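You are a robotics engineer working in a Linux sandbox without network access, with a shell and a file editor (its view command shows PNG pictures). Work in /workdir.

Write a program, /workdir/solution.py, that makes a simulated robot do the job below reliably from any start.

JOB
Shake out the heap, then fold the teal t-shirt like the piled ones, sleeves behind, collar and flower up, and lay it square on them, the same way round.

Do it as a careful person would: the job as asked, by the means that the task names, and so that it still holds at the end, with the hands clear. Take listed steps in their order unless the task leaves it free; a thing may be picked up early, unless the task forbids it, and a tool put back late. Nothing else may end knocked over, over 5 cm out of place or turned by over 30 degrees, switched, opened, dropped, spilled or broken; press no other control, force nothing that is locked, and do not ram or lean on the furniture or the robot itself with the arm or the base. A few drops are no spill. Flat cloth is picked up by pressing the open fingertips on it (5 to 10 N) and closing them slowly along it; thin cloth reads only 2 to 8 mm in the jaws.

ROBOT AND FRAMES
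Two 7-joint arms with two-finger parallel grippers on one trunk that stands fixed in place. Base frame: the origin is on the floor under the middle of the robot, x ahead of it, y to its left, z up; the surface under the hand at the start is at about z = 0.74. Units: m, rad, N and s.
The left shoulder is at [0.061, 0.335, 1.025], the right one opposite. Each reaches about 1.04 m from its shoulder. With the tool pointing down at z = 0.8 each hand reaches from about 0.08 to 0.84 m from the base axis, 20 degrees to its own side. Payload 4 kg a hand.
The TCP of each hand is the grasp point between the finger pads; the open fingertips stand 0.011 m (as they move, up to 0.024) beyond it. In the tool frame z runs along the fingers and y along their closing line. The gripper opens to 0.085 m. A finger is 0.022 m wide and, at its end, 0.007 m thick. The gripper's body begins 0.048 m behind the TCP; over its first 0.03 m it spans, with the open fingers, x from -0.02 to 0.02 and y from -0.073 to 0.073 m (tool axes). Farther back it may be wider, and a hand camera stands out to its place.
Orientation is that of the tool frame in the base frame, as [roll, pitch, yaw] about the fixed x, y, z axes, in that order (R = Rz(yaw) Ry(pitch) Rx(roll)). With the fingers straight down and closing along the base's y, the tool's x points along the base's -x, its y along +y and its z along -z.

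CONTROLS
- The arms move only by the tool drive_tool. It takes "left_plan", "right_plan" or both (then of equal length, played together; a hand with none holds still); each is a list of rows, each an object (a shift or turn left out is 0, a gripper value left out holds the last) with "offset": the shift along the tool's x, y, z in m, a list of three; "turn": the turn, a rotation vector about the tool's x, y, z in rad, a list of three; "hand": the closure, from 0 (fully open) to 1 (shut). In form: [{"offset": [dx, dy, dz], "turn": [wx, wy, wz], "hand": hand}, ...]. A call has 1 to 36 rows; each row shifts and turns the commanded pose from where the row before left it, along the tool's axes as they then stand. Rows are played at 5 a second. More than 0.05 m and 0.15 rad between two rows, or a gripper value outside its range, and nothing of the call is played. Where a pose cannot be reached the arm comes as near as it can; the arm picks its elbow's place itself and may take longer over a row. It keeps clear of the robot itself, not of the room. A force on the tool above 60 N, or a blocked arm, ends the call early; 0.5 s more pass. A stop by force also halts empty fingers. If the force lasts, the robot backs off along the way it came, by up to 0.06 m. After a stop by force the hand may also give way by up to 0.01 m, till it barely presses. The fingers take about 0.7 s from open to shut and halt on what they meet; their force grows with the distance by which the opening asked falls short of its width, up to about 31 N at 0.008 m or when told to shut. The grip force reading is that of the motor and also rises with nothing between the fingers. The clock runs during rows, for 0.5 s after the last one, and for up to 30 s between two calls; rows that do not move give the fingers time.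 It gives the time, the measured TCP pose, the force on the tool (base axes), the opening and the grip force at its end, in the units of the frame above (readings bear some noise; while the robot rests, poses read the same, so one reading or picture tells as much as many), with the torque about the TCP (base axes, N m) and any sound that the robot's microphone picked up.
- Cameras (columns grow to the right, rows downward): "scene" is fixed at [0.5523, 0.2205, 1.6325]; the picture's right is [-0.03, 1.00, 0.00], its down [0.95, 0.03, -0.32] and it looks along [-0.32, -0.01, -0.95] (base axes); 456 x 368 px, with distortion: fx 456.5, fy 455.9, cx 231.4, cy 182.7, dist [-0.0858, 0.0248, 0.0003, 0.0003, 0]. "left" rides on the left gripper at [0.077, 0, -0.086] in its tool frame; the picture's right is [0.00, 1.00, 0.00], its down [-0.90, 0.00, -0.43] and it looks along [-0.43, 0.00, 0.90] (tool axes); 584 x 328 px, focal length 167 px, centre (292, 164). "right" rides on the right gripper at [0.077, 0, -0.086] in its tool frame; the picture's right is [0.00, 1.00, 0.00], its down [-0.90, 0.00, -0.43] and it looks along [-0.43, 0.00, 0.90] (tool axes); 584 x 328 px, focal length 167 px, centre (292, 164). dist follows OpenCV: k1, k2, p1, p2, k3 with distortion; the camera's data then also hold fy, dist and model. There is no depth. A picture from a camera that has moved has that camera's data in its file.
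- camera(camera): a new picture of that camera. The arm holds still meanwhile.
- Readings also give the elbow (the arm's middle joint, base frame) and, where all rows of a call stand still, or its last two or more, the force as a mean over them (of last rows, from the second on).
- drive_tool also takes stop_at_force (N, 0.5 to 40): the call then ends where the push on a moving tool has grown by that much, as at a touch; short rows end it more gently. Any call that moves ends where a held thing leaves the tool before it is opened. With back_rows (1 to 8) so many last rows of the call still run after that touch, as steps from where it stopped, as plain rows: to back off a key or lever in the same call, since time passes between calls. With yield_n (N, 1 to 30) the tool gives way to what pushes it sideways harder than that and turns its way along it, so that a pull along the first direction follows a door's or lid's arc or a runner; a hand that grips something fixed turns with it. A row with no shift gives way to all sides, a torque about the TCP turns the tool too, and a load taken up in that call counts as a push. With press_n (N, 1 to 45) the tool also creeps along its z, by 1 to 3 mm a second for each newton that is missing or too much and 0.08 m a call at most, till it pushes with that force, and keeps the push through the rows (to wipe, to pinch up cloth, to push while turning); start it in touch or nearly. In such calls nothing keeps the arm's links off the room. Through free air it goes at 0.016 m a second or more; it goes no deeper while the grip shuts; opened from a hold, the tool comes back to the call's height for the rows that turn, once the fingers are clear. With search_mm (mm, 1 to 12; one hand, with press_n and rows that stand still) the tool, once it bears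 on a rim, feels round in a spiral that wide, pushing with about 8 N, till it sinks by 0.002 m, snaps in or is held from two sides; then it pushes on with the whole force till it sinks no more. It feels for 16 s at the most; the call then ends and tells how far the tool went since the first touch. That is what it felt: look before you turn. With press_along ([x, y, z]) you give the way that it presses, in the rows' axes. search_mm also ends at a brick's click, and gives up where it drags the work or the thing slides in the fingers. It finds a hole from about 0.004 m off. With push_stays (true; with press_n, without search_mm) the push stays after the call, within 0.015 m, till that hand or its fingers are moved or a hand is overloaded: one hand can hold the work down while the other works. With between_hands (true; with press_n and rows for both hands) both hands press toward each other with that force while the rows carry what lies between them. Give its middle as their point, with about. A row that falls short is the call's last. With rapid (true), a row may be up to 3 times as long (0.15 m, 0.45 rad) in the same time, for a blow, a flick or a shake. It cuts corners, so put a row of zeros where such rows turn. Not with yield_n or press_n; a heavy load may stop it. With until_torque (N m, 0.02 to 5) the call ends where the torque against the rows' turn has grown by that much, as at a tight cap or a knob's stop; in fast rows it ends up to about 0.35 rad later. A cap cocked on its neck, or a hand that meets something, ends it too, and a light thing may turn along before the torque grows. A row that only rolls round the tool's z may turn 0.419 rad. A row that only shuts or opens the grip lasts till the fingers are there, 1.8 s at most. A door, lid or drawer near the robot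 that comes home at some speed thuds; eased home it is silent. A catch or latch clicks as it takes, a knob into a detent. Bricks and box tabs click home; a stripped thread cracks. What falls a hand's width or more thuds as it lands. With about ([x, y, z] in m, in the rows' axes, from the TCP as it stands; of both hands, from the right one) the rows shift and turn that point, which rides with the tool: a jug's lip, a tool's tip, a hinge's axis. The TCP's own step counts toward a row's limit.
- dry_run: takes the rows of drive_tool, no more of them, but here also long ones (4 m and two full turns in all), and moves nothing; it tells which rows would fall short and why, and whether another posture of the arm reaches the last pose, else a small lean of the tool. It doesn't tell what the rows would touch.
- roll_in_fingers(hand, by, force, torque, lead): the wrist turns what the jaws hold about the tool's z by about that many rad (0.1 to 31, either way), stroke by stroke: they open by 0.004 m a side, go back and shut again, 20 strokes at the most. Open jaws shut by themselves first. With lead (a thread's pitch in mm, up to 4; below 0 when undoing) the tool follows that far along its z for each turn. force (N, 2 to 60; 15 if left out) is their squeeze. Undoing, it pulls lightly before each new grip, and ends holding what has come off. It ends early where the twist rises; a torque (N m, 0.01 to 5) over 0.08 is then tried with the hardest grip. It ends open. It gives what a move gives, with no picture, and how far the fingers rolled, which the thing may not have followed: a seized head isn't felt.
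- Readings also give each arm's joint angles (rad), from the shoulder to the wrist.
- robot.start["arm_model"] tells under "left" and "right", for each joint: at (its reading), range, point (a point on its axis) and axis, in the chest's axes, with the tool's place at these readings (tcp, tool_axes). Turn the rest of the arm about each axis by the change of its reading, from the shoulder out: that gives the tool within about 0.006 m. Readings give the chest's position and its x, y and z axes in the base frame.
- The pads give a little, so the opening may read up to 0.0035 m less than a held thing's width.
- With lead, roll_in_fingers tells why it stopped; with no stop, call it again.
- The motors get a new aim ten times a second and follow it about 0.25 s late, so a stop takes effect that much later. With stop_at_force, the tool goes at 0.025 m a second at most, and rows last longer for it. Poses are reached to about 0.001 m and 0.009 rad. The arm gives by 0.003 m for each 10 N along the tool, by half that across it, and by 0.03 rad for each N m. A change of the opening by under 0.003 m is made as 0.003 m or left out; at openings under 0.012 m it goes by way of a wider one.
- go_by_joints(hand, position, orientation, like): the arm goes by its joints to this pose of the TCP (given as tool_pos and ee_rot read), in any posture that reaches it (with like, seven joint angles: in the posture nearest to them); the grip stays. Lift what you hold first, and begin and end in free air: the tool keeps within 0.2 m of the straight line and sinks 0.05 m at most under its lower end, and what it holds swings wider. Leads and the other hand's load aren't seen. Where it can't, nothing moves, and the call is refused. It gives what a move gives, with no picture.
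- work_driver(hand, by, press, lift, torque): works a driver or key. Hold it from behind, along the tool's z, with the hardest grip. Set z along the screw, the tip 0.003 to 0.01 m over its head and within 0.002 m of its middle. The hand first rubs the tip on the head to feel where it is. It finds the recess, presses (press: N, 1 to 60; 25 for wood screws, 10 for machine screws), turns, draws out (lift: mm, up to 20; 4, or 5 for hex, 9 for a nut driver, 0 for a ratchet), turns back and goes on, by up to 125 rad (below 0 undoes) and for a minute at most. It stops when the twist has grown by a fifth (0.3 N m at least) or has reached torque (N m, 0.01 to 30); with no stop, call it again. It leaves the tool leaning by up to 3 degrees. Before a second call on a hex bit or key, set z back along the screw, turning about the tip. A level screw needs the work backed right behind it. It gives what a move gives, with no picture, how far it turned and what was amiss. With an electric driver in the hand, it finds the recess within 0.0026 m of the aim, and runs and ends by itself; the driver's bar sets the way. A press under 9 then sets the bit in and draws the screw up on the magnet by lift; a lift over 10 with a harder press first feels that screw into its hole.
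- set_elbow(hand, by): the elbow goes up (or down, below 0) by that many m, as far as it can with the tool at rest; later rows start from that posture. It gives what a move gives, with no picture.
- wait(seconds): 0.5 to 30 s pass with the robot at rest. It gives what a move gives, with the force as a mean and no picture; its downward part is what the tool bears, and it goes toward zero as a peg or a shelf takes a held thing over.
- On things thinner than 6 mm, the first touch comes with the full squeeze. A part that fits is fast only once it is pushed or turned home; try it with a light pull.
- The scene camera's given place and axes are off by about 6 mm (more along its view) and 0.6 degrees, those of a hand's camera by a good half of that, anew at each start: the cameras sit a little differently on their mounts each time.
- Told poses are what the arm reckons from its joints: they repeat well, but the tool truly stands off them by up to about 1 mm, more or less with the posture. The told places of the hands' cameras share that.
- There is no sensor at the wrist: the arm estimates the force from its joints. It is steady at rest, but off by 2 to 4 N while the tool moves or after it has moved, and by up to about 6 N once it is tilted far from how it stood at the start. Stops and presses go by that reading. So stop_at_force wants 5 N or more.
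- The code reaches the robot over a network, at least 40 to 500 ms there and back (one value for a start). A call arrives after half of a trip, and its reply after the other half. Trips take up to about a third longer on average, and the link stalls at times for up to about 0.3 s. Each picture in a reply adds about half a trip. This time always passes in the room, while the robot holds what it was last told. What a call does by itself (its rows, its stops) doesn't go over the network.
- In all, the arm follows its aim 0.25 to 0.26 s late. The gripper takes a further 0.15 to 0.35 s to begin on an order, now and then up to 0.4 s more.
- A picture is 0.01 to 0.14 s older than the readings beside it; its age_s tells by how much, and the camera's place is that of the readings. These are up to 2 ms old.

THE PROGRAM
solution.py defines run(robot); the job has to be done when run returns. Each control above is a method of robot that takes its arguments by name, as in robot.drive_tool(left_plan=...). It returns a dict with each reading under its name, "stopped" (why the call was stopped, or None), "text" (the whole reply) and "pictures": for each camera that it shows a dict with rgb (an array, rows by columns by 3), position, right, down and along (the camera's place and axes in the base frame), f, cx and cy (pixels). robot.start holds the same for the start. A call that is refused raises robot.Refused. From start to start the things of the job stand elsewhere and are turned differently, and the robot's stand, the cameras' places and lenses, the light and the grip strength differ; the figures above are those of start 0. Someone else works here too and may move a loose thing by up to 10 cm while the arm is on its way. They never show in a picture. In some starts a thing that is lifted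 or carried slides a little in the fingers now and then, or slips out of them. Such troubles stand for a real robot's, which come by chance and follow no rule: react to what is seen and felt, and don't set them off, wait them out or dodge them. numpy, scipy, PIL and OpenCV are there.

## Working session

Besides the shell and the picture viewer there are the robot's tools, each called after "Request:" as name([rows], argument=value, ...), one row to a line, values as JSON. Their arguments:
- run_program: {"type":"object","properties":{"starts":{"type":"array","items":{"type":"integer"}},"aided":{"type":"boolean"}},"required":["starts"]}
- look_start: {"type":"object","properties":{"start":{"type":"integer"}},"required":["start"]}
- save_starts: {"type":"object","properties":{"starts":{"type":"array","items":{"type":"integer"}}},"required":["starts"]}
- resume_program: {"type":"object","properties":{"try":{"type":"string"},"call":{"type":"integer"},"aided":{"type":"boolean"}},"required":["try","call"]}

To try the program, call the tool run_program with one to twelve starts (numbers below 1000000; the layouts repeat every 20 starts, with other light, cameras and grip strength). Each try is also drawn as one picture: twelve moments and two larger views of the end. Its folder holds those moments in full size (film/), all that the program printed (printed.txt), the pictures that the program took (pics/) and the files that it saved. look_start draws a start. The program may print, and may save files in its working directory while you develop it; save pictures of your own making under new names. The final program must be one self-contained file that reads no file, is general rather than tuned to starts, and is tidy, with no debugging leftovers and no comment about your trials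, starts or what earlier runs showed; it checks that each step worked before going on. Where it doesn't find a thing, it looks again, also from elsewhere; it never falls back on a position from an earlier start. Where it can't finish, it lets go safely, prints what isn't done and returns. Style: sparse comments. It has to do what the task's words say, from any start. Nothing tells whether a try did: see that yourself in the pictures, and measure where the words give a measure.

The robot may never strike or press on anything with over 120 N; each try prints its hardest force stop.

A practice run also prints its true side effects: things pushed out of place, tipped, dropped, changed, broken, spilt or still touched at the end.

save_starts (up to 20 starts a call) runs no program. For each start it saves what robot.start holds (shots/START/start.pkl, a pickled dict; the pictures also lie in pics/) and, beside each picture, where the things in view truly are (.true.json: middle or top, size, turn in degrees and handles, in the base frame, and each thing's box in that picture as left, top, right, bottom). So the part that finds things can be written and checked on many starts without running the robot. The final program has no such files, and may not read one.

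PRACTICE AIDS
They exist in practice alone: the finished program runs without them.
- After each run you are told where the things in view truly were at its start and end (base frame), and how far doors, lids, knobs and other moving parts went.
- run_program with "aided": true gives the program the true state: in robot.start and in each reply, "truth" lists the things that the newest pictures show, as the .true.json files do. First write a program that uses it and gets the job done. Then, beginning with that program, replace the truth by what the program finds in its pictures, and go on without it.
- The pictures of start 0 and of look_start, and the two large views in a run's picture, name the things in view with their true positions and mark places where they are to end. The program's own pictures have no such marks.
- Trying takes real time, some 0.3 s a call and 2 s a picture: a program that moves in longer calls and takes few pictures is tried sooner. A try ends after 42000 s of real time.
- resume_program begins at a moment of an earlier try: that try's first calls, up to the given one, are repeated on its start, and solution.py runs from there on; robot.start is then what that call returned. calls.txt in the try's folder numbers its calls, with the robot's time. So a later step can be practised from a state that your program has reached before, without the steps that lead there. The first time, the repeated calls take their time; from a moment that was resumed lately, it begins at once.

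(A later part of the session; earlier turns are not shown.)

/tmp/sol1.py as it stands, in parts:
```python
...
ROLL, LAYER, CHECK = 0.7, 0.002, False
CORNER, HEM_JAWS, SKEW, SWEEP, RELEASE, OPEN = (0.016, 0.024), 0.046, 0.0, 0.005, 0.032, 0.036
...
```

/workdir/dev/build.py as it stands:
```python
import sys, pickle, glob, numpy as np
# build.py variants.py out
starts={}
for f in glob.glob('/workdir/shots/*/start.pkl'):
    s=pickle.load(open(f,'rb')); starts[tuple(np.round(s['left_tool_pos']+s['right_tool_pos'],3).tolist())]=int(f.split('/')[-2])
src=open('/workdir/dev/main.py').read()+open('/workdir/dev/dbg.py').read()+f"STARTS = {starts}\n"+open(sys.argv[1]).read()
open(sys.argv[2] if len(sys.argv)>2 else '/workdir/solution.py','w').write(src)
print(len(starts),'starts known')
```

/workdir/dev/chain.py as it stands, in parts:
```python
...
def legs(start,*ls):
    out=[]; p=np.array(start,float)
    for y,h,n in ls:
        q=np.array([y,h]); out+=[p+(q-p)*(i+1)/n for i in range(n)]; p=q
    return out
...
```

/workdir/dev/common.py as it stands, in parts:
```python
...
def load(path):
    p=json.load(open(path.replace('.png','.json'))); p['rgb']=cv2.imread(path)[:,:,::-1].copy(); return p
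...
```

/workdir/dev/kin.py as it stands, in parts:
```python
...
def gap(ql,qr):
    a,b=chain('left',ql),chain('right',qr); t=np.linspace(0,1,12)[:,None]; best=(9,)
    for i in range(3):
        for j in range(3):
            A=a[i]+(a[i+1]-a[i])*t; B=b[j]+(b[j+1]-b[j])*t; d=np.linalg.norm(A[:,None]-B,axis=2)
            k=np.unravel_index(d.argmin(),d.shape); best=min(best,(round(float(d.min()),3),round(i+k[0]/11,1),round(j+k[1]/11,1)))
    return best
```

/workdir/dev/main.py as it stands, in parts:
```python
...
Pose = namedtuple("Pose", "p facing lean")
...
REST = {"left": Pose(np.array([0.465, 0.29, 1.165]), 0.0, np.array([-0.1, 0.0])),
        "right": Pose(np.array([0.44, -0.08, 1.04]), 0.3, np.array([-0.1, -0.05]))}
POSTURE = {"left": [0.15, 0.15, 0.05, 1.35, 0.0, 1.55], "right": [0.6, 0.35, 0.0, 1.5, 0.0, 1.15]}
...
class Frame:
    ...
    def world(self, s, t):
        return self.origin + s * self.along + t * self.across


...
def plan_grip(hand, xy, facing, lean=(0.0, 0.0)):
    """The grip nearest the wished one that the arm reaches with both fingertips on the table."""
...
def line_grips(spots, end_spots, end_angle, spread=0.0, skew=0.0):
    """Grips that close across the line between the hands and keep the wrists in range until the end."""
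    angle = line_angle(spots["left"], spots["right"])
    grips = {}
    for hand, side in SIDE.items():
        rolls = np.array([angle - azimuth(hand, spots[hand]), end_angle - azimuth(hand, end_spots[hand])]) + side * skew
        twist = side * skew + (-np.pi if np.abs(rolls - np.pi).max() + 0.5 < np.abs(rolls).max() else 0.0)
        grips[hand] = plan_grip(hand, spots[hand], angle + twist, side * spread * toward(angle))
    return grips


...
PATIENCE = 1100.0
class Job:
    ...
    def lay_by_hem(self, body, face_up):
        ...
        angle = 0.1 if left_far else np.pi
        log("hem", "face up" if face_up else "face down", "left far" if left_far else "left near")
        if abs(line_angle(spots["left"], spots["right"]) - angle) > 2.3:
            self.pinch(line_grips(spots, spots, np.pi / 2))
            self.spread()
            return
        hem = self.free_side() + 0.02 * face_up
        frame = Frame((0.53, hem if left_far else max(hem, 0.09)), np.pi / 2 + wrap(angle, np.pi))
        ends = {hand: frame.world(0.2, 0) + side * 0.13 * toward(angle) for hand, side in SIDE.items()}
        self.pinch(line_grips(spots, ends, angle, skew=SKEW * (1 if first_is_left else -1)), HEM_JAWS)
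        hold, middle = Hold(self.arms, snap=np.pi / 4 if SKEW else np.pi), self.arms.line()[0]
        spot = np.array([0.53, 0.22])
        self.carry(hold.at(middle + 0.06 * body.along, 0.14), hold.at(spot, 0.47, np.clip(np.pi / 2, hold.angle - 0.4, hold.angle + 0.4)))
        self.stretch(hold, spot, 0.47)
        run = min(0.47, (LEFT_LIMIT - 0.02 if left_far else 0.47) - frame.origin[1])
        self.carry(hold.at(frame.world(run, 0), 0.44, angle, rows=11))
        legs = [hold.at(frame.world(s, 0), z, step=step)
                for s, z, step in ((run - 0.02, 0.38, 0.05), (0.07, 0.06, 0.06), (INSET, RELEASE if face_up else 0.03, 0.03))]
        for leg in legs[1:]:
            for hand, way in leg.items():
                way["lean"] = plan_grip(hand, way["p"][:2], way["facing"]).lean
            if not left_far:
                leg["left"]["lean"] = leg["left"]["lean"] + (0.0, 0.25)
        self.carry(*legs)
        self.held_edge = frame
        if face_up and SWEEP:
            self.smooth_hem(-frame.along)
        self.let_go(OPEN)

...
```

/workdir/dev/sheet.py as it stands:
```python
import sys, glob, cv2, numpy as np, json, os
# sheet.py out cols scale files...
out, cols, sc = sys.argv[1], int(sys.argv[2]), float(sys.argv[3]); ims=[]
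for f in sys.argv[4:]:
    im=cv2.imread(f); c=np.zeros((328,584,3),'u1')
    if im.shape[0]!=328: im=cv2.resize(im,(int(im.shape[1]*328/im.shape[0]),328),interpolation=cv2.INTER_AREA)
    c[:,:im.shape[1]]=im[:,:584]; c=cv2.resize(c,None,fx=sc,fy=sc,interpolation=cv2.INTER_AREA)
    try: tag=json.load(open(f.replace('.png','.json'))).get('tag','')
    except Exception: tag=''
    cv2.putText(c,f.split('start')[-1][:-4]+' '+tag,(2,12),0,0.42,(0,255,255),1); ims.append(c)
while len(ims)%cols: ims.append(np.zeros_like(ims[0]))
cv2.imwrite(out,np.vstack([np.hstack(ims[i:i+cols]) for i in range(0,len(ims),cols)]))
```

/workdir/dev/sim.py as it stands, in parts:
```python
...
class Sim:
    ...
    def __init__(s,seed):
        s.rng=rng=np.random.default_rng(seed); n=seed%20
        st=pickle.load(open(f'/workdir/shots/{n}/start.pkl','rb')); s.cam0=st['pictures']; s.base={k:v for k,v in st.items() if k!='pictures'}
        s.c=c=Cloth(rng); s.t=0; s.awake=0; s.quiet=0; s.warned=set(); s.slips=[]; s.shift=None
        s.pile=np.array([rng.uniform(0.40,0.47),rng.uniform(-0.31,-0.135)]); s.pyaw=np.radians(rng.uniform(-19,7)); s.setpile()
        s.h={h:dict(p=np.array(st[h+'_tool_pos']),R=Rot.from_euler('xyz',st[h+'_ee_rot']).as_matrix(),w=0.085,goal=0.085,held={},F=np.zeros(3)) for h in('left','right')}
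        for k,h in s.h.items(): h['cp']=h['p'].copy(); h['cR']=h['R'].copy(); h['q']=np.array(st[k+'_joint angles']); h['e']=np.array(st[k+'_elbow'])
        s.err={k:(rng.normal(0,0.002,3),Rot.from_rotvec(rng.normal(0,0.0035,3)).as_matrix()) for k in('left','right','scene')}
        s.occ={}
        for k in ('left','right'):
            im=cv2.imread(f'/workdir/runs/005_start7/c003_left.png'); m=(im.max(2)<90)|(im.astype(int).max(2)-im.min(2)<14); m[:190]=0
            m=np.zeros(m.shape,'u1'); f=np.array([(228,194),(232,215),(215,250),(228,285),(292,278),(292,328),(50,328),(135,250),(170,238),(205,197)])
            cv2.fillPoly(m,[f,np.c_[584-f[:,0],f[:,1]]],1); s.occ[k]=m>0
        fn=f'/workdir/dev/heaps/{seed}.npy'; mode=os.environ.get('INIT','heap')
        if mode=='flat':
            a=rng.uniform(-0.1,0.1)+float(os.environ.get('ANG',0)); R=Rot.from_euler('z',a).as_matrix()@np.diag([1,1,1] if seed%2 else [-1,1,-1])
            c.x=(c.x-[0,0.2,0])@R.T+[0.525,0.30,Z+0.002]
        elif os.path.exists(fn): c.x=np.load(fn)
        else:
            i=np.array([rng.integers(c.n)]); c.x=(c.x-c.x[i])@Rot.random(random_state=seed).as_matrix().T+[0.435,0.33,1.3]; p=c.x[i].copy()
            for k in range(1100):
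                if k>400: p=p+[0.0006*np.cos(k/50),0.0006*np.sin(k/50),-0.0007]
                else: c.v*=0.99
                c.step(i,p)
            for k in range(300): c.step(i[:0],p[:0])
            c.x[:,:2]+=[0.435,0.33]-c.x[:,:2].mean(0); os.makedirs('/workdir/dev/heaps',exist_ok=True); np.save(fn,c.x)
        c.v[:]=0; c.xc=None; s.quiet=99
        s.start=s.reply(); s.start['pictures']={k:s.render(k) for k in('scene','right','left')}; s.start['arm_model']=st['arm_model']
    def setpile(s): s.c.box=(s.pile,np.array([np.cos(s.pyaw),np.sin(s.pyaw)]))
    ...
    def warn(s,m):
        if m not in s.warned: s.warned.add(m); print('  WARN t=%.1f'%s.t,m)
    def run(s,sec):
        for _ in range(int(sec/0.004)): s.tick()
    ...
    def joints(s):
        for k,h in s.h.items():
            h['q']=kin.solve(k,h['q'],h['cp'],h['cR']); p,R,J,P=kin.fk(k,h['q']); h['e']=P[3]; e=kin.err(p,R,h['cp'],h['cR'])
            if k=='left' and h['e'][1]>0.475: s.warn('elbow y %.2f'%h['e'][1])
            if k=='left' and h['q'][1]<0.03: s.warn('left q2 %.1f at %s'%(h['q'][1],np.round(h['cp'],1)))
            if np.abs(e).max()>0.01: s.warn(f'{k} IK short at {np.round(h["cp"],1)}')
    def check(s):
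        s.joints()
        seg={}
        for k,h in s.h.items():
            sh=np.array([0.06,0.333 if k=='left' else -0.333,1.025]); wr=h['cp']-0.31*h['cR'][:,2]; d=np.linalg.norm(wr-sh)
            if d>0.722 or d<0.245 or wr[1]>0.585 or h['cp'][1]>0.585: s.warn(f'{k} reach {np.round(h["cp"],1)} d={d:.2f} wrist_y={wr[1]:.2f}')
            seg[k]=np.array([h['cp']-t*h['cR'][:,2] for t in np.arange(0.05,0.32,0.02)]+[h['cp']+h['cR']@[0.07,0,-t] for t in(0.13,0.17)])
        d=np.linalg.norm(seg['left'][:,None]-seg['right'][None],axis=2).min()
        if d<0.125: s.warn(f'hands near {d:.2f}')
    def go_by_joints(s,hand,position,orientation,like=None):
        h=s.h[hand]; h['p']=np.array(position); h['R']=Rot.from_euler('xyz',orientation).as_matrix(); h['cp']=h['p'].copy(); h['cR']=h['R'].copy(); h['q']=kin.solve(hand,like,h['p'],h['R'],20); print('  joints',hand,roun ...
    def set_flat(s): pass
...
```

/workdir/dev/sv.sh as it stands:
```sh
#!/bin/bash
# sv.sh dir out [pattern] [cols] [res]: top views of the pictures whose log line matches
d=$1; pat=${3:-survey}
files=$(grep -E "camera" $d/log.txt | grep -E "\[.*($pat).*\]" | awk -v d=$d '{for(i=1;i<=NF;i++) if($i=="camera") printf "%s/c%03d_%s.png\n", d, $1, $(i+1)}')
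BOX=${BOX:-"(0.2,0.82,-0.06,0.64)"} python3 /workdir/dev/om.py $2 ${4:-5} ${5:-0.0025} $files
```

```bash
cd /workdir/dev && grep -v '^#' /tmp/sim/start1/log.txt | sed -n '/lay_by_hem/,$p' | grep -v camera | head -36 | cut -c1-200; ./sv.sh /tmp/sim/start1 /tmp/a.png 'survey|lay_by_hem' 8 0.003; python3 - <<'EOF'
import cv2
a=cv2.imread('/tmp/a.png'); cv2.imwrite('/tmp/a.png',a[:420])
EOF
python3 sheet.py /tmp/b.png 3 1 $(for s in 1 3 9; do ls ../runs/008_start$s/c*_right.png | head -1; done)
```

```text
15 t=20.6 rt=2 [lay_by_hem/pinch/go_by_joints] go_by_joints hand=left
      l p=[0.465, 0.29, 1.165] F=[0.0, 0.0, 0.0] w=0.085 g=0.1 q=[0.1, 0.1, 0.1, 1.3, 0.0, 1.6, 1.6] e=[0.12, 0.33, 1.44]
16 t=22.6 rt=2 [flat_main/lay_by_hem/pinch] drive_tool left_plan=6 right_plan=6 rapid=True
      l p=[0.719, 0.406, 0.874] err=[0, 0, 0],0.00 F=[0.0, 0.0, 0.0] w=0.0459 g=0.1 q=[-0.1, 1.0, 0.1, 0.8, -0.1, 1.4, 1.8] e=[0.41, 0.37, 1.25]
      r p=[0.689, 0.143, 0.877] err=[0, 0, 0],0.00 F=[0.0, 0.0, 0.0] w=0.0459 g=0.1 q=[0.4, 1.2, -0.3, 0.5, -0.1, 1.1, 1.0] e=[0.41, -0.17, 1.19]
19 t=26.2 rt=3 [flat_main/lay_by_hem/pinch] drive_tool left_plan=8 right_plan=8
      l p=[0.721, 0.404, 0.765] err=[0, 0, 0],0.00 F=[-1.6, -1.1, 0.2] w=0.0045 g=0.1 q=[-0.1, 1.1, 0.1, 0.9, -0.1, 1.1, 1.8] e=[0.44, 0.37, 1.21]
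      r p=[0.689, 0.139, 0.768] err=[0, 0, 0],0.00 F=[-0.6, 1.1, 0.6] w=0.0045 g=0.1 q=[0.4, 1.3, -0.3, 0.6, -0.1, 1.0, 1.0] e=[0.43, -0.17, 1.14]
22 t=29.1 rt=4 [flat_main/lay_by_hem] drive_tool left_plan=8 right_plan=8 rapid=True
      l p=[0.53, 0.353, 1.21] err=[0, 0, 0],0.00 F=[-0.0, -2.2, -2.1] w=0.0045 g=0.1 q=[0.0, 0.3, 0.1, 0.9, -0.0, 1.8, 1.7] e=[0.2, 0.33, 1.42]
      r p=[0.53, 0.087, 1.21] err=[0, 0, 0],0.00 F=[-0.2, 2.2, -1.9] w=0.0045 g=0.1 q=[0.7, 0.5, -0.1, 0.7, 0.1, 1.5, 0.8] e=[0.22, -0.21, 1.39]
25 t=31.2 rt=5 [flat_main/lay_by_hem/stretch] drive_tool left_plan=30 right_plan=30 stop_at_force=5 STOP the force on the tool changed by as much as was asked
      l p=[0.53, 0.37, 1.21] err=[0, -133, 0],0.15 F=[0.1, -7.3, -2.4] w=0.0045 g=0.1 q=[-0.0, 0.3, 0.1, 0.9, -0.0, 1.8, 1.7] e=[0.2, 0.34, 1.42]
      r p=[0.53, 0.07, 1.21] err=[0, 133, 0],0.20 F=[-0.2, 7.3, -1.6] w=0.0045 g=0.1 q=[0.6, 0.5, -0.1, 0.7, 0.1, 1.5, 0.8] e=[0.23, -0.21, 1.39]
26 t=34.2 rt=7 [flat_main/lay_by_hem] drive_tool left_plan=11 right_plan=11 rapid=True
      l p=[0.389, 0.47, 1.18] err=[0, 0, 0],0.00 F=[10.4, 1.1, -1.8] w=0.0045 g=0.1 q=[-0.0, 0.1, 0.4, 1.3, 0.0, 1.7, 0.4] e=[0.1, 0.34, 1.44]
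      r p=[0.671, 0.47, 1.18] err=[0, 0, 0],0.00 F=[-10.5, -1.1, -2.2] w=0.0045 g=0.1 q=[0.9, 1.2, -0.2, 0.4, 0.5, 0.1, 1.9] e=[0.31, -0.04, 1.19]
29 t=38.1 rt=9 [flat_main/lay_by_hem] drive_tool left_plan=13 right_plan=13 rapid=True
      l p=[0.389, 0.11, 0.772] err=[0, 0, 0],0.00 F=[6.2, 1.2, -0.2] w=0.0045 g=0.1 q=[0.3, 0.6, -0.1, 2.2, -0.6, 0.3, 0.2] e=[0.29, 0.25, 1.36]
      r p=[0.671, 0.11, 0.772] err=[0, 0, 0],0.00 F=[-5.9, 1.4, 1.1] w=0.0045 g=0.1 q=[0.6, 1.3, -0.3, 0.6, 0.4, 1.2, 2.3] e=[0.39, -0.1, 1.15]
32 t=40.9 rt=10 [flat_main/lay_by_hem/smooth_hem] drive_tool left_plan=5 right_plan=5
      l p=[0.389, 0.06, 0.773] err=[0, 0, 0],0.00 F=[0.0, 0.0, 0.0] w=0.0359 g=0.1 q=[0.5, 0.6, -0.0, 2.1, -0.6, 0.3, 0.0] e=[0.28, 0.21, 1.36]
      r p=[0.671, 0.06, 0.77] err=[0, 0, 0],0.00 F=[0.0, 0.0, 0.0] w=0.0359 g=0.1 q=[0.5, 1.2, -0.3, 0.8, 0.4, 1.0, 2.3] e=[0.4, -0.14, 1.19]
33 t=42.2 rt=10 [flat_main/lay_by_hem/let_go] drive_tool left_plan=3 right_plan=3
      l p=[0.389, 0.075, 0.831] err=[0, 0, 0],0.00 F=[0.0, 0.0, 0.0] w=0.0359 g=0.1 q=[0.5, 0.5, 0.1, 2.1, -0.5, 0.5, -0.0] e=[0.23, 0.23, 1.39]
      r p=[0.659, 0.06, 0.828] err=[0, 0, 0],0.00 F=[0.0, 0.0, 0.0] w=0.0359 g=0.1 q=[0.5, 1.1, -0.3, 0.8, 0.4, 1.1, 2.3] e=[0.38, -0.15, 1.23]
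34 t=44.4 rt=10 [flat_main/survey] drive_tool left_plan=7 right_plan=7 rapid=True
      l p=[0.465, 0.29, 1.165] err=[0, 0, 0],0.00 F=[0.0, 0.0, 0.0] w=0.085 g=0.1 q=[0.4, 0.2, 0.4, 1.3, -0.1, 1.6, -0.0] e=[0.12, 0.31, 1.44]
      r p=[0.44, -0.08, 1.04] err=[0, 0, 0],0.00 F=[0.0, 0.0, 0.0] w=0.085 g=0.1 q=[0.4, 0.3, -0.3, 1.5, 0.1, 1.2, 1.8] e=[0.18, -0.29, 1.43]
35 t=48.4 rt=10 [flat_main/survey/go_by_joints] go_by_joints hand=right
      r p=[0.44, -0.08, 1.04] F=[0.0, 0.0, 0.0] w=0.085 g=0.1 q=[0.6, 0.3, 0.0, 1.6, 0.0, 1.2, -0.3] e=[0.18, -0.29, 1.43]
38 t=53.0 rt=10 [shake_out/pinch/go_by_joints] go_by_joints hand=left
      l p=[0.465, 0.29, 1.165] F=[0.0, 0.0, 0.0] w=0.085 g=0.1 q=[0.1, 0.1, 0.1, 1.3, 0.0, 1.6, 0.9] e=[0.12, 0.31, 1.44]
39 t=54.7 rt=10 [flat_main/shake_out/pinch] drive_tool left_plan=5 rapid=True
      l p=[0.41, 0.39, 0.874] err=[0, 0, 0],0.00 F=[0.0, 0.0, 0.0] w=0.0559 g=0.1 q=[-0.1, 0.4, 0.1, 2.1, -0.1, 0.7, 1.2] e=[0.21, 0.35, 1.42]
41 t=58.1 rt=11 [flat_main/shake_out/pinch] drive_tool left_plan=8
```

View /tmp/a.png

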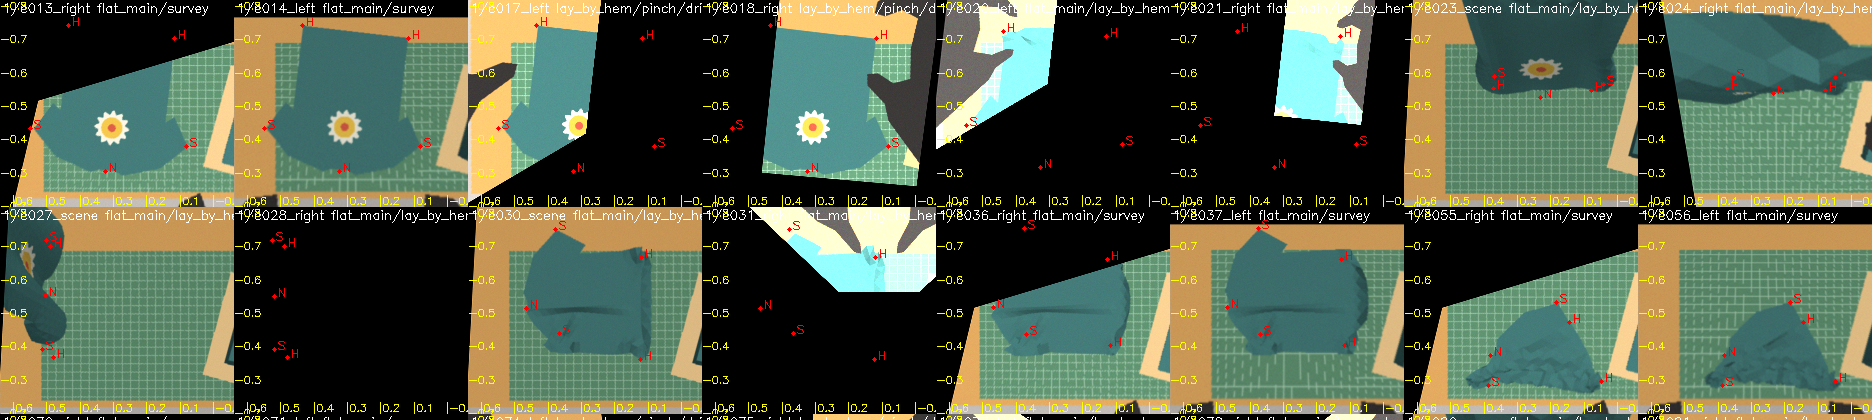

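View /tmp/b.png

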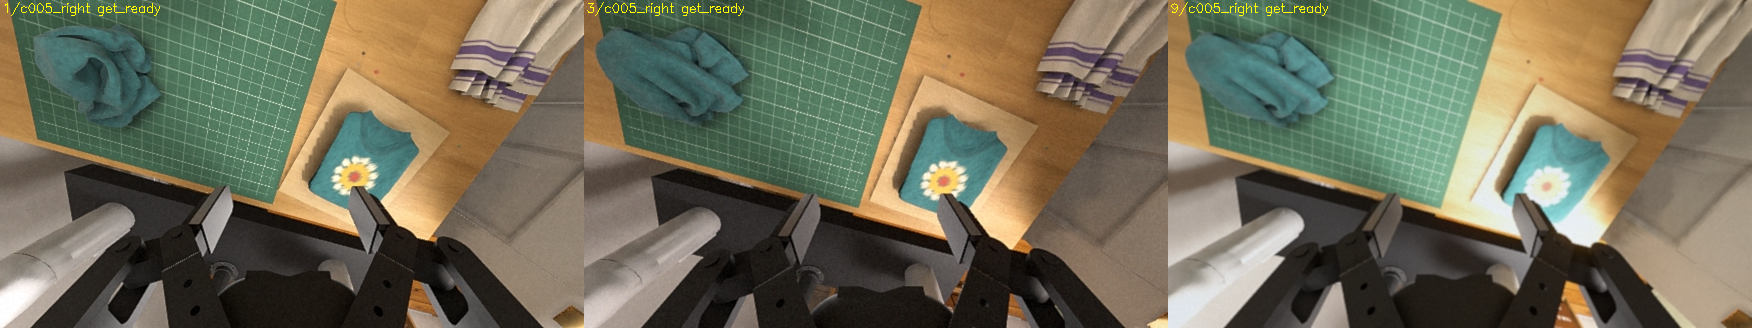

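```bash
cd /workdir/dev && python3 - <<'EOF'
src=open('main.py').read()
def rep(a,b):
    global src
    assert src.count(a)==1,(src.count(a),a); src=src.replace(a,b)
rep('Pose(np.array([0.44, -0.08, 1.04]), 0.3, np.array([-0.1, -0.05]))','Pose(np.array([0.43, -0.08, 1.04]), -0.05, np.array([-0.05, -0.05]))')
rep('''        for leg in legs[1:]:
            for hand, way in leg.items():
                way["lean"] = plan_grip(hand, way["p"][:2], way["facing"]).lean
            if not left_far:
                leg["left"]["lean"] = leg["left"]["lean"] + (0.0, 0.25)
''','''        for hand, way in legs[-1].items():
            way["lean"] = plan_grip(hand, way["p"][:2], way["facing"]).lean
        if not left_far:
            for leg, aside in zip(legs, (0.0, 0.25, 0.25)):
                leg["left"]["lean"] = np.array([-0.12, aside])
''')
open('main.py','w').write(src)
s=open('sim.py').read()
s=s.replace("; print('  joints',hand,round(s.t),np.round(h['q'],2))","").replace("""        if k=='left' and h['q'][1]<0.03: s.warn('left q2 %.1f at %s'%(h['q'][1],np.round(h['cp'],1)))\n    ""","")
s=s.replace("        if d<0.125: s.warn(f'hands near {d:.2f}')","        if d<0.125: s.warn(f'hands near {d:.2f}')\n        g=kin.gap(s.h['left']['q'],s.h['right']['q'])\n        s.gaps=getattr(s,'gaps',[])+[g]")
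open('sim.py','w').write(s)
EOF
grep -n "def gap" -A14 kin.py; cat > v1.py <<'EOF'
def flat_main(job):
    job.shakes = 1
    return job.run()
VARIANTS = {"all": {"main": flat_main, "blind": True, "PATIENCE": 130}, 1: dict(PATIENCE=50), 4: dict(PATIENCE=420, CHECK=True)}
EOF
python3 build.py v1.py /tmp/sol1.py; (SOL=/tmp/sol1.py INIT=flat timeout 400 python3 sim.py 2 > /tmp/o2.txt 2>&1 & SOL=/tmp/sol1.py INIT=flat ANG=1.5 timeout 400 python3 sim.py 1 > /tmp/o1.txt 2>&1; wait); cat /tmp/o1.txt /tmp/o2.txt | head -40; grep -h '^#' /tmp/sim/start2/log.txt | grep -v drift | cut -c1-200 | head -30
```

```text
29:def gap(ql,qr):
30-    a,b=chain('left',ql),chain('right',qr); t=np.linspace(0,1,12)[:,None]; best=(9,)
31-    for i in range(3):
32-        for j in range(3):
33-            A=a[i]+(a[i+1]-a[i])*t; B=b[j]+(b[j+1]-b[j])*t; d=np.linalg.norm(A[:,None]-B,axis=2)
34-            k=np.unravel_index(d.argmin(),d.shape); best=min(best,(round(float(d.min()),3),round(i+k[0]/11,1),round(j+k[1]/11,1)))
35-    return best
20 starts known
  WARN t=32.6 right reach [0.7 0.5 1.2] d=0.72 wrist_y=0.22
  WARN t=35.9 hands near 0.12
end: the shirt could not be laid flat
seed 1 t=93 awake=34 real=17 edges(mm) near 183 far -65 right -249 left 501 top -14 neck [-0.081  0.549]
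end: the shirt's far end was not found
seed 2 t=159 awake=51 real=39 edges(mm) near -84 far 17 right -580 left 512 top 21 neck [0.095 0.607]
# options 2 {'main': <function flat_main at 0x7f08712374c0>, 'blind': True, 'PATIENCE': 130}
# pile [0.42, -0.261] 2.274 0.23 0.18 0.051
# pile seen [0.001, -0.0]
# body 0.995 0.308 0.414 90.0 [0.531, 0.104]
# petals 0 0 0 0.414 False
# ready? 0.414 0.306 0.0
# side -1 {left: [0.314, -0.196], right: [0.022, -0.137]} {left: [-0.172, 0.0], right: [-0.062, 0.0]}
# pile seen [0.0, -0.0]
# folded 0.98 0.242 0.409 91.383 [0.514, 0.106] [0.238, 0.238, 0.242, 0.24, 0.24, 0.24, 0.244, 0.278, 0.296, 0.31, 0.302, 0.272]
# side 1 {left: [0.311, 0.161], right: [0.023, 0.103]} {left: [0.173, 0.004], right: [0.061, 0.001]}
# pile seen [0.001, -0.0]
# folded 0.974 0.18 0.407 90.69 [0.53, 0.106] [0.178, 0.178, 0.178, 0.178, 0.178, 0.178, 0.178, 0.178, 0.178, 0.176, 0.176, 0.18]
# pile seen [0.0, -0.0]
# folded 0.967 0.182 0.227 92.03 [0.529, 0.277] [0.183, 0.179, 0.179, 0.18, 0.181, 0.177]
# pile [0.42, -0.26] 2.267 0.231 0.18 0.051
# setback the shirt does not lie flower up on the pile
# pile seen None
# pile seen [0.0, -0.0]
# body 0.669 0.087 0.149 195.5 [0.526, 0.158]
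# setback the shirt's far end was not found
# END the shirt's far end was not found
```

```bash
cd /workdir/dev && sed -i 's/if left_far else 0.47) - frame.origin/if left_far else 0.455) - frame.origin/' main.py && grep -E "camera" /tmp/sim/start2/log.txt | tail -12 | cut -c1-90; BOX="(0.2,0.8,-0.45,0.6)" ./sv.sh /tmp/sim/start2 /tmp/a.png 'check_pile|take_back' 4 0.003
```

```text
45 t=71.2 rt=11 [fold/folded/survey] camera left own=[[0.565, 0.351, 0.748], [0.5, 0.357, 
47 t=73.2 rt=11 [place/measure_pile/look_over] camera right own=[[0.565, 0.351, 0.748], [0
50 t=77.2 rt=11 [place/pinch/drift] camera left own=[[0.565, 0.351, 0.748], [0.5, 0.357, 0
51 t=77.2 rt=11 [place/pinch/drift] camera right own=[[0.565, 0.351, 0.748], [0.5, 0.357, 
58 t=96.3 rt=19 [flat_main/check_pile/look_over] camera right own=[[0.45, -0.232, 0.791], 
63 t=108.2 rt=19 [flat_main/take_back/survey] camera right own=[[0.45, -0.232, 0.791], [0.
64 t=108.2 rt=19 [flat_main/take_back/survey] camera left own=[[0.45, -0.232, 0.791], [0.4
65 t=108.2 rt=19 [flat_main/take_back/survey] camera right own=[[0.45, -0.232, 0.791], [0.
74 t=127.9 rt=25 [flat_main/survey] camera right own=[[0.51, 0.122, 0.741], [0.472, 0.19, 
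75 t=127.9 rt=25 [flat_main/survey] camera left own=[[0.51, 0.122, 0.741], [0.472, 0.19, 0
77 t=130.2 rt=25 [shake_out/pinch/drift] camera left own=[[0.51, 0.122, 0.741], [0.472, 0.
81 t=141.3 rt=34 [flat_main/shake_out] camera right own=[[0.707, 0.514, 0.797], [0.67, 0.4
```

View /tmp/a.png

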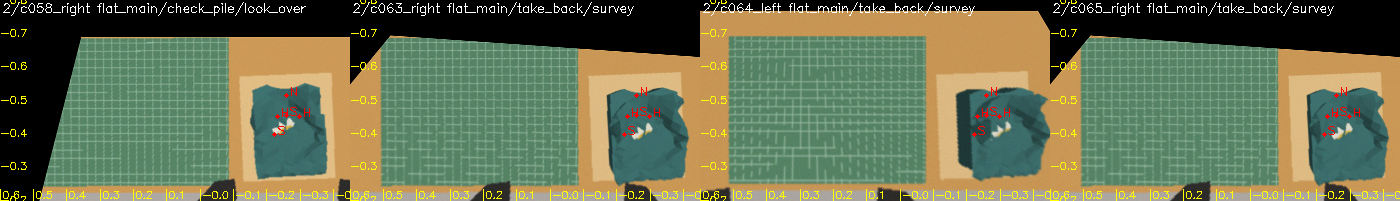

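```bash
cd /workdir/dev && python3 - <<'EOF'
import pickle
s=pickle.load(open('../shots/0/start.pkl','rb'))
m=s['arm_model']['left']; print({k:(v if k!='joints' else [j['range'] for j in v]) for k,v in m.items()} if isinstance(m,dict) else m)
src=open('main.py').read()
def rep(a,b):
    global src
    assert src.count(a)==1,(src.count(a),a); src=src.replace(a,b)
rep("(-np.pi if np.abs(rolls - np.pi).max() + 0.5 < np.abs(rolls).max() else 0.0)","(-np.pi if rolls.max() > 2.8 else 0.0)")
rep("ends = {hand: frame.world(0.2, 0) + side","ends = {hand: frame.origin + side")
open('main.py','w').write(src)
EOF
cat > v3.py <<'EOF'
DIAG = dict(SKEW=np.pi / 4, CORNER=(0.017, 0.015), HEM_JAWS=0.05)
VARIANTS = {"all": dict(real=7000), 2: dict(), 5: dict(CORNER=(0.008, 0.022), HEM_JAWS=0.04), 4: dict(DIAG, SWEEP=0), 8: dict(DIAG),
            12: dict(SWEEP=0, RELEASE=0.06, OPEN=0.07), 13: dict(SWEEP=0.003)}
EOF
cat > v1.py <<'EOF'
def flat_main(job):
    job.shakes = 1
    return job.run()
VARIANTS = {"all": {"main": flat_main, "PATIENCE": 50}, 1: dict(SKEW=np.pi / 4, CORNER=(0.017, 0.015), HEM_JAWS=0.05)}
EOF
python3 build.py v1.py /tmp/sol1.py; SOL=/tmp/sol1.py INIT=flat ANG=1.5 timeout 400 python3 sim.py 1; grep -v '^#' /tmp/sim/start1/log.txt | sed -n '/lay_by_hem/,$p' | grep -v camera | head -22 | cut -c1-180; python3 build.py v3.py
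```

```text
{'at': [0.11816, 0.15341, 0.64368, 1.49679, -0.09215, 1.52175, -2.61712], 'range': [[-3.05433, 3.05433], [-2.19911, 2.19911], [-3.05433, 3.05433], [0.03491, 2.53073], [-3.05433, 3.05433], [-2.04204, 2.04204], [-3.05433, 3.05433]], 'point': [[0.06, 0.33, -0.1284], [0.0606, 0.3353, 0.0], [0.0933, 0.3379, 0.2079], [0.1284, 0.3286, 0.4152], [0.3117, 0.4273, 0.4045], [0.4034, 0.4801, 0.3993], [0.4036, 0.4799, 0.2319]], 'axis': [[0.0, 0.0, -1.0], [0.118, 0.993, 0.0], [0.1517, -0.018, 0.9883], [-0.4946, 0.8643, 0.0917], [0.8647, 0.5, -0.0488], [-0.5006, 0.8657, -0.0002], [0.0003, 0.0, -1.0]], 'slides': [False, False, False, False, False, False, False], 'tcp': [0.4036, 0.4799, 0.0898], 'tool_axes': [[-1.0, 0.0002, -0.0003], [0.0002, 1.0, 0.0], [0.0003, 0.0, -1.0]]}
20 starts known
end: the shirt could not be laid flat
seed 1 t=96 awake=36 real=19 edges(mm) near 191 far -10 right -237 left 504 top -24 neck [-0.176  0.38 ]
15 t=20.6 rt=1 [lay_by_hem/pinch/go_by_joints] go_by_joints hand=left
      l p=[0.465, 0.29, 1.165] F=[0.0, 0.0, 0.0] w=0.085 g=0.1 q=[0.1, 0.1, 0.1, 1.3, 0.0, 1.6, 2.4] e=[0.12, 0.33, 1.44]
16 t=22.6 rt=1 [flat_main/lay_by_hem/pinch] drive_tool left_plan=6 right_plan=6 rapid=True
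      l p=[0.719, 0.415, 0.874] err=[0, 0, 0],0.00 F=[0.0, 0.0, 0.0] w=0.0499 g=0.1 q=[-0.1, 1.0, 0.1, 0.8, -0.1, 1.4, 2.6] e=[0.41, 0.37, 1.25]
      r p=[0.676, 0.148, 0.876] err=[0, 0, 0],0.00 F=[0.0, 0.0, 0.0] w=0.0499 g=0.1 q=[0.9, 1.2, 0.3, 0.5, 0.3, 1.2, -1.2] e=[0.3, -0.03, 1.18]
19 t=26.2 rt=2 [flat_main/lay_by_hem/pinch] drive_tool left_plan=8 right_plan=8
      l p=[0.719, 0.415, 0.765] err=[0, 0, 0],0.00 F=[-1.1, -2.5, 0.0] w=0.0045 g=0.1 q=[-0.1, 1.1, 0.1, 0.9, -0.1, 1.1, 2.6] e=[0.44, 0.37, 1.21]
      r p=[0.676, 0.144, 0.768] err=[0, 0, 0],0.00 F=[0.1, 3.0, 0.0] w=0.0045 g=0.1 q=[0.9, 1.3, 0.3, 0.7, 0.3, 1.0, -1.3] e=[0.31, -0.01, 1.14]
22 t=29.3 rt=3 [flat_main/lay_by_hem] drive_tool left_plan=9 right_plan=9 rapid=True
      l p=[0.53, 0.357, 1.21] err=[0, 0, 0],0.00 F=[-0.1, -2.5, -2.1] w=0.0045 g=0.1 q=[0.0, 0.3, 0.1, 0.9, -0.0, 1.8, 2.4] e=[0.2, 0.33, 1.42]
      r p=[0.53, 0.083, 1.21] err=[0, 0, 0],0.00 F=[-0.0, 2.5, -2.0] w=0.0045 g=0.1 q=[0.7, 0.5, -0.1, 0.8, 0.0, 1.5, -0.7] e=[0.22, -0.21, 1.39]
25 t=31.6 rt=5 [flat_main/lay_by_hem/stretch] drive_tool left_plan=30 right_plan=30 stop_at_force=5 STOP the force on the tool changed by as much as was asked
      l p=[0.53, 0.377, 1.21] err=[0, -130, 0],0.16 F=[-0.1, -7.6, -2.1] w=0.0045 g=0.1 q=[-0.0, 0.3, 0.1, 0.9, -0.0, 1.8, 2.5] e=[0.2, 0.34, 1.42]
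      r p=[0.53, 0.063, 1.21] err=[0, 130, 0],0.21 F=[0.1, 7.6, -1.9] w=0.0045 g=0.1 q=[0.7, 0.5, -0.1, 0.7, 0.0, 1.5, -0.7] e=[0.22, -0.21, 1.39]
26 t=34.5 rt=6 [flat_main/lay_by_hem] drive_tool left_plan=11 right_plan=11 rapid=True
      l p=[0.382, 0.455, 1.18] err=[0, 0, 0],0.00 F=[9.1, 0.5, -1.5] w=0.0045 g=0.1 q=[-0.1, 0.1, 0.3, 1.4, -0.0, 1.7, 1.2] e=[0.09, 0.34, 1.44]
      r p=[0.678, 0.455, 1.18] err=[0, 0, 0],0.00 F=[-9.1, -0.5, -2.5] w=0.0045 g=0.1 q=[0.9, 1.1, -0.2, 0.4, 0.4, 0.1, 0.4] e=[0.31, -0.04, 1.21]
29 t=38.3 rt=7 [flat_main/lay_by_hem] drive_tool left_plan=12 right_plan=12 rapid=True
      l p=[0.382, 0.111, 0.772] err=[0, 0, 0],0.00 F=[6.1, 1.5, 0.8] w=0.0045 g=0.1 q=[0.4, 0.6, -0.1, 2.2, -0.7, 0.2, 1.0] e=[0.28, 0.25, 1.37]
      r p=[0.678, 0.111, 0.772] err=[0, 0, 0],0.00 F=[-5.4, 1.4, 2.7] w=0.0045 g=0.1 q=[0.4, 1.3, -0.5, 0.6, 0.2, 1.1, 1.0] e=[0.44, -0.18, 1.14]
32 t=41.0 rt=8 [flat_main/lay_by_hem/smooth_hem] drive_tool left_plan=5 right_plan=5
      l p=[0.382, 0.061, 0.772] err=[0, 0, 0],0.00 F=[0.0, 0.0, 0.0] w=0.0359 g=0.1 q=[0.6, 0.6, -0.0, 2.2, -0.7, 0.2, 0.9] e=[0.27, 0.2, 1.37]
20 starts known
```

Request:
run_program(starts=[2,4,5,8,12,13], aided=true)

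```text
start 2: the program ran to its end; ended at 305 s after 158 calls; force stops 0; side effects: none; picture: runs/009_start2/film.png
truly, at the start (base frame, m): teal t-shirt middle [0.435, 0.313, 0.775], its own corners (two of the hem, then the upper outer ends) [[0.428, 0.269, 0.741], [0.408, 0.319, 0.742], [0.426, 0.428, 0.741], [0.493, 0.273, 0.741]], the middle of its top edge [0.436, 0.342, 0.797], 18% lying open; folded teal t-shirt middle [0.445, -0.301, 0.78], turned -86.0 degrees
truly, at the end (base frame, m): teal t-shirt middle [0.432, -0.305, 0.805], its own corners (two of the hem, then the upper outer ends) [[0.481, -0.258, 0.794], [0.475, -0.343, 0.798], [0.492, -0.346, 0.791], [0.467, -0.25, 0.803]], the middle of its top edge [0.564, -0.29, 0.788], 32% lying open; folded teal t-shirt middle [0.445, -0.301, 0.78], turned -86.0 degrees; folded teal t-shirt middle [0.447, -0.308, 0.759], turned -88.0 degrees; pile board middle [0.444, -0.306, 0.744], turned -87.0 degrees
truly, parts that move: stock room door turns from 0 (shut) to 100 (open) degrees: 92 at the start, 92 to 92 on the way, 92 at the end; stock room door lever turns from 0 (shut) to 40 (open) degrees: -0 at the start, -0 to -0 on the way, -0 at the end
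end: None

start 4: the program ran to its end; ended at 394 s after 183 calls; force stops 0; side effects: fair tee is still touched; picture: runs/009_start4/film.png
truly, at the start (base frame, m): teal t-shirt middle [0.435, 0.313, 0.775], its own corners (two of the hem, then the upper outer ends) [[0.428, 0.269, 0.741], [0.408, 0.319, 0.742], [0.426, 0.428, 0.741], [0.493, 0.273, 0.741]], the middle of its top edge [0.436, 0.342, 0.797], 18% lying open; folded teal t-shirt middle [0.46, -0.196, 0.78], turned -86.0 degrees; folded teal t-shirt middle [0.462, -0.202, 0.759], turned -88.0 degrees; pile board middle [0.459, -0.201, 0.744], turned -87.0 degrees
truly, at the end (base frame, m): teal t-shirt middle [0.535, 0.269, 0.746], its own corners (two of the hem, then the upper outer ends) [[0.661, 0.092, 0.742], [0.405, 0.105, 0.776], [0.32, 0.383, 0.758], [0.772, 0.354, 0.747]], the middle of its top edge [0.544, 0.435, 0.742], 77% lying open; folded teal t-shirt middle [0.46, -0.196, 0.78], turned -86.0 degrees; pile board middle [0.459, -0.201, 0.744], turned -87.0 degrees; folded teal t-shirt middle [0.462, -0.202, 0.759], turned -88.0 degrees
truly, parts that move: stock room door turns from 0 (shut) to 100 (open) degrees: 92 at the start, 92 to 92 on the way, 92 at the end; stock room door lever turns from 0 (shut) to 40 (open) degrees: -0 at the start, -0 to -0 on the way, -0 at the end
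time cap

start 5: the program ran to its end; ended at 318 s after 141 calls; force stops 0; side effects: none; picture: runs/009_start5/film.png
truly, at the start (base frame, m): teal t-shirt middle [0.438, 0.335, 0.772], its own corners (two of the hem, then the upper outer ends) [[0.359, 0.331, 0.741], [0.431, 0.34, 0.741], [0.487, 0.237, 0.741], [0.383, 0.412, 0.741]], the middle of its top edge [0.522, 0.313, 0.745], 20% lying open; folded teal t-shirt middle [0.461, -0.135, 0.78], turned -102.0 degrees; folded teal t-shirt middle [0.458, -0.146, 0.759], turned -105.0 degrees; pile board middle [0.459, -0.14, 0.744], turned -104.0 degrees
truly, at the end (base frame, m): teal t-shirt middle [0.438, -0.122, 0.802], its own corners (two of the hem, then the upper outer ends) [[0.49, -0.061, 0.8], [0.457, -0.216, 0.796], [0.476, -0.128, 0.8], [0.519, -0.118, 0.8]], the middle of its top edge [0.569, -0.164, 0.792], 35% lying open; folded teal t-shirt middle [0.461, -0.135, 0.78], turned -102.0 degrees; folded teal t-shirt middle [0.458, -0.146, 0.759], turned -105.0 degrees; pile board middle [0.459, -0.14, 0.744], turned -104.0 degrees
truly, parts that move: stock room door turns from 0 (shut) to 100 (open) degrees: 92 at the start, 92 to 92 on the way, 92 at the end; stock room door lever turns from 0 (shut) to 40 (open) degrees: -0 at the start, -0 to -0 on the way, -0 at the end
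end: None

start 8: the program ran to its end; ended at 362 s after 161 calls; force stops 0; side effects: fair tee is still touched; picture: runs/009_start8/film.png
truly, at the start (base frame, m): teal t-shirt middle [0.435, 0.339, 0.775], its own corners (two of the hem, then the upper outer ends) [[0.442, 0.383, 0.741], [0.462, 0.333, 0.742], [0.445, 0.223, 0.741], [0.377, 0.379, 0.741]], the middle of its top edge [0.434, 0.309, 0.797], 18% lying open; folded teal t-shirt middle [0.406, -0.191, 0.78], turned -87.0 degrees; folded teal t-shirt middle [0.407, -0.198, 0.759], turned -89.0 degrees; pile board middle [0.405, -0.196, 0.744], turned -88.0 degrees
truly, at the end (base frame, m): teal t-shirt middle [0.599, 0.201, 1.04], its own corners (two of the hem, then the upper outer ends) [[0.614, 0.002, 0.903], [0.604, 0.05, 1.164], [0.599, 0.317, 1.166], [0.569, 0.199, 0.859]], the middle of its top edge [0.617, 0.219, 1.116], 14% lying open; chalk stick middle [0.98, 0.33, 1.073], turned -94.0 degrees; chalk stick middle [0.98, 0.13, 1.073], turned -84.0 degrees; chalk stick middle [0.98, 0.23, 1.073], turned -89.0 degrees
truly, parts that move: stock room door turns from 0 (shut) to 100 (open) degrees: 92 at the start, 92 to 92 on the way, 92 at the end; stock room door lever turns from 0 (shut) to 40 (open) degrees: -0 at the start, -0 to -0 on the way, -0 at the end
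time cap

start 12: the program ran to its end; ended at 229 s after 118 calls; force stops 0; side effects: none; picture: runs/009_start12/film.png
truly, at the start (base frame, m): teal t-shirt middle [0.432, 0.317, 0.772], its own corners (two of the hem, then the upper outer ends) [[0.511, 0.321, 0.741], [0.439, 0.312, 0.741], [0.383, 0.415, 0.741], [0.487, 0.24, 0.741]], the middle of its top edge [0.348, 0.339, 0.745], 20% lying open; folded teal t-shirt middle [0.45, -0.174, 0.78], turned -98.0 degrees; folded teal t-shirt middle [0.447, -0.188, 0.759], turned -101.0 degrees; pile board middle [0.448, -0.179, 0.744], turned -100.0 degrees
truly, at the end (base frame, m): teal t-shirt middle [0.421, -0.158, 0.803], its own corners (two of the hem, then the upper outer ends) [[0.476, -0.087, 0.793], [0.44, -0.223, 0.806], [0.452, -0.177, 0.801], [0.488, -0.13, 0.797]], the middle of its top edge [0.569, -0.186, 0.792], 35% lying open; folded teal t-shirt middle [0.45, -0.174, 0.78], turned -98.0 degrees; folded teal t-shirt middle [0.447, -0.188, 0.759], turned -101.0 degrees; pile board middle [0.448, -0.179, 0.744], turned -100.0 degrees
truly, parts that move: stock room door turns from 0 (shut) to 100 (open) degrees: 92 at the start, 92 to 92 on the way, 92 at the end; stock room door lever turns from 0 (shut) to 40 (open) degrees: -0 at the start, -0 to -0 on the way, -0 at the end
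end: None

start 13: the program ran to its end; ended at 371 s after 151 calls; force stops 0; side effects: none; picture: runs/009_start13/film.png
truly, at the start (base frame, m): teal t-shirt middle [0.435, 0.339, 0.775], its own corners (two of the hem, then the upper outer ends) [[0.442, 0.383, 0.741], [0.462, 0.333, 0.742], [0.445, 0.223, 0.741], [0.377, 0.379, 0.741]], the middle of its top edge [0.434, 0.309, 0.797], 18% lying open; folded teal t-shirt middle [0.468, -0.17, 0.78], turned -91.0 degrees; folded teal t-shirt middle [0.467, -0.18, 0.759], turned -94.0 degrees; pile board middle [0.467, -0.175, 0.744], turned -92.0 degrees
truly, at the end (base frame, m): teal t-shirt middle [0.445, -0.154, 0.799], its own corners (two of the hem, then the upper outer ends) [[0.479, -0.039, 0.751], [0.479, -0.258, 0.808], [0.504, -0.166, 0.797], [0.525, -0.139, 0.796]], the middle of its top edge [0.588, -0.162, 0.791], 35% lying open; folded teal t-shirt middle [0.468, -0.17, 0.78], turned -91.0 degrees; folded teal t-shirt middle [0.467, -0.18, 0.759], turned -94.0 degrees; pile board middle [0.467, -0.175, 0.744], turned -92.0 degrees
truly, parts that move: stock room door turns from 0 (shut) to 100 (open) degrees: 92 at the start, 92 to 92 on the way, 92 at the end; stock room door lever turns from 0 (shut) to 40 (open) degrees: -0 at the start, -0 to -0 on the way, -0 at the end
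end: None
```

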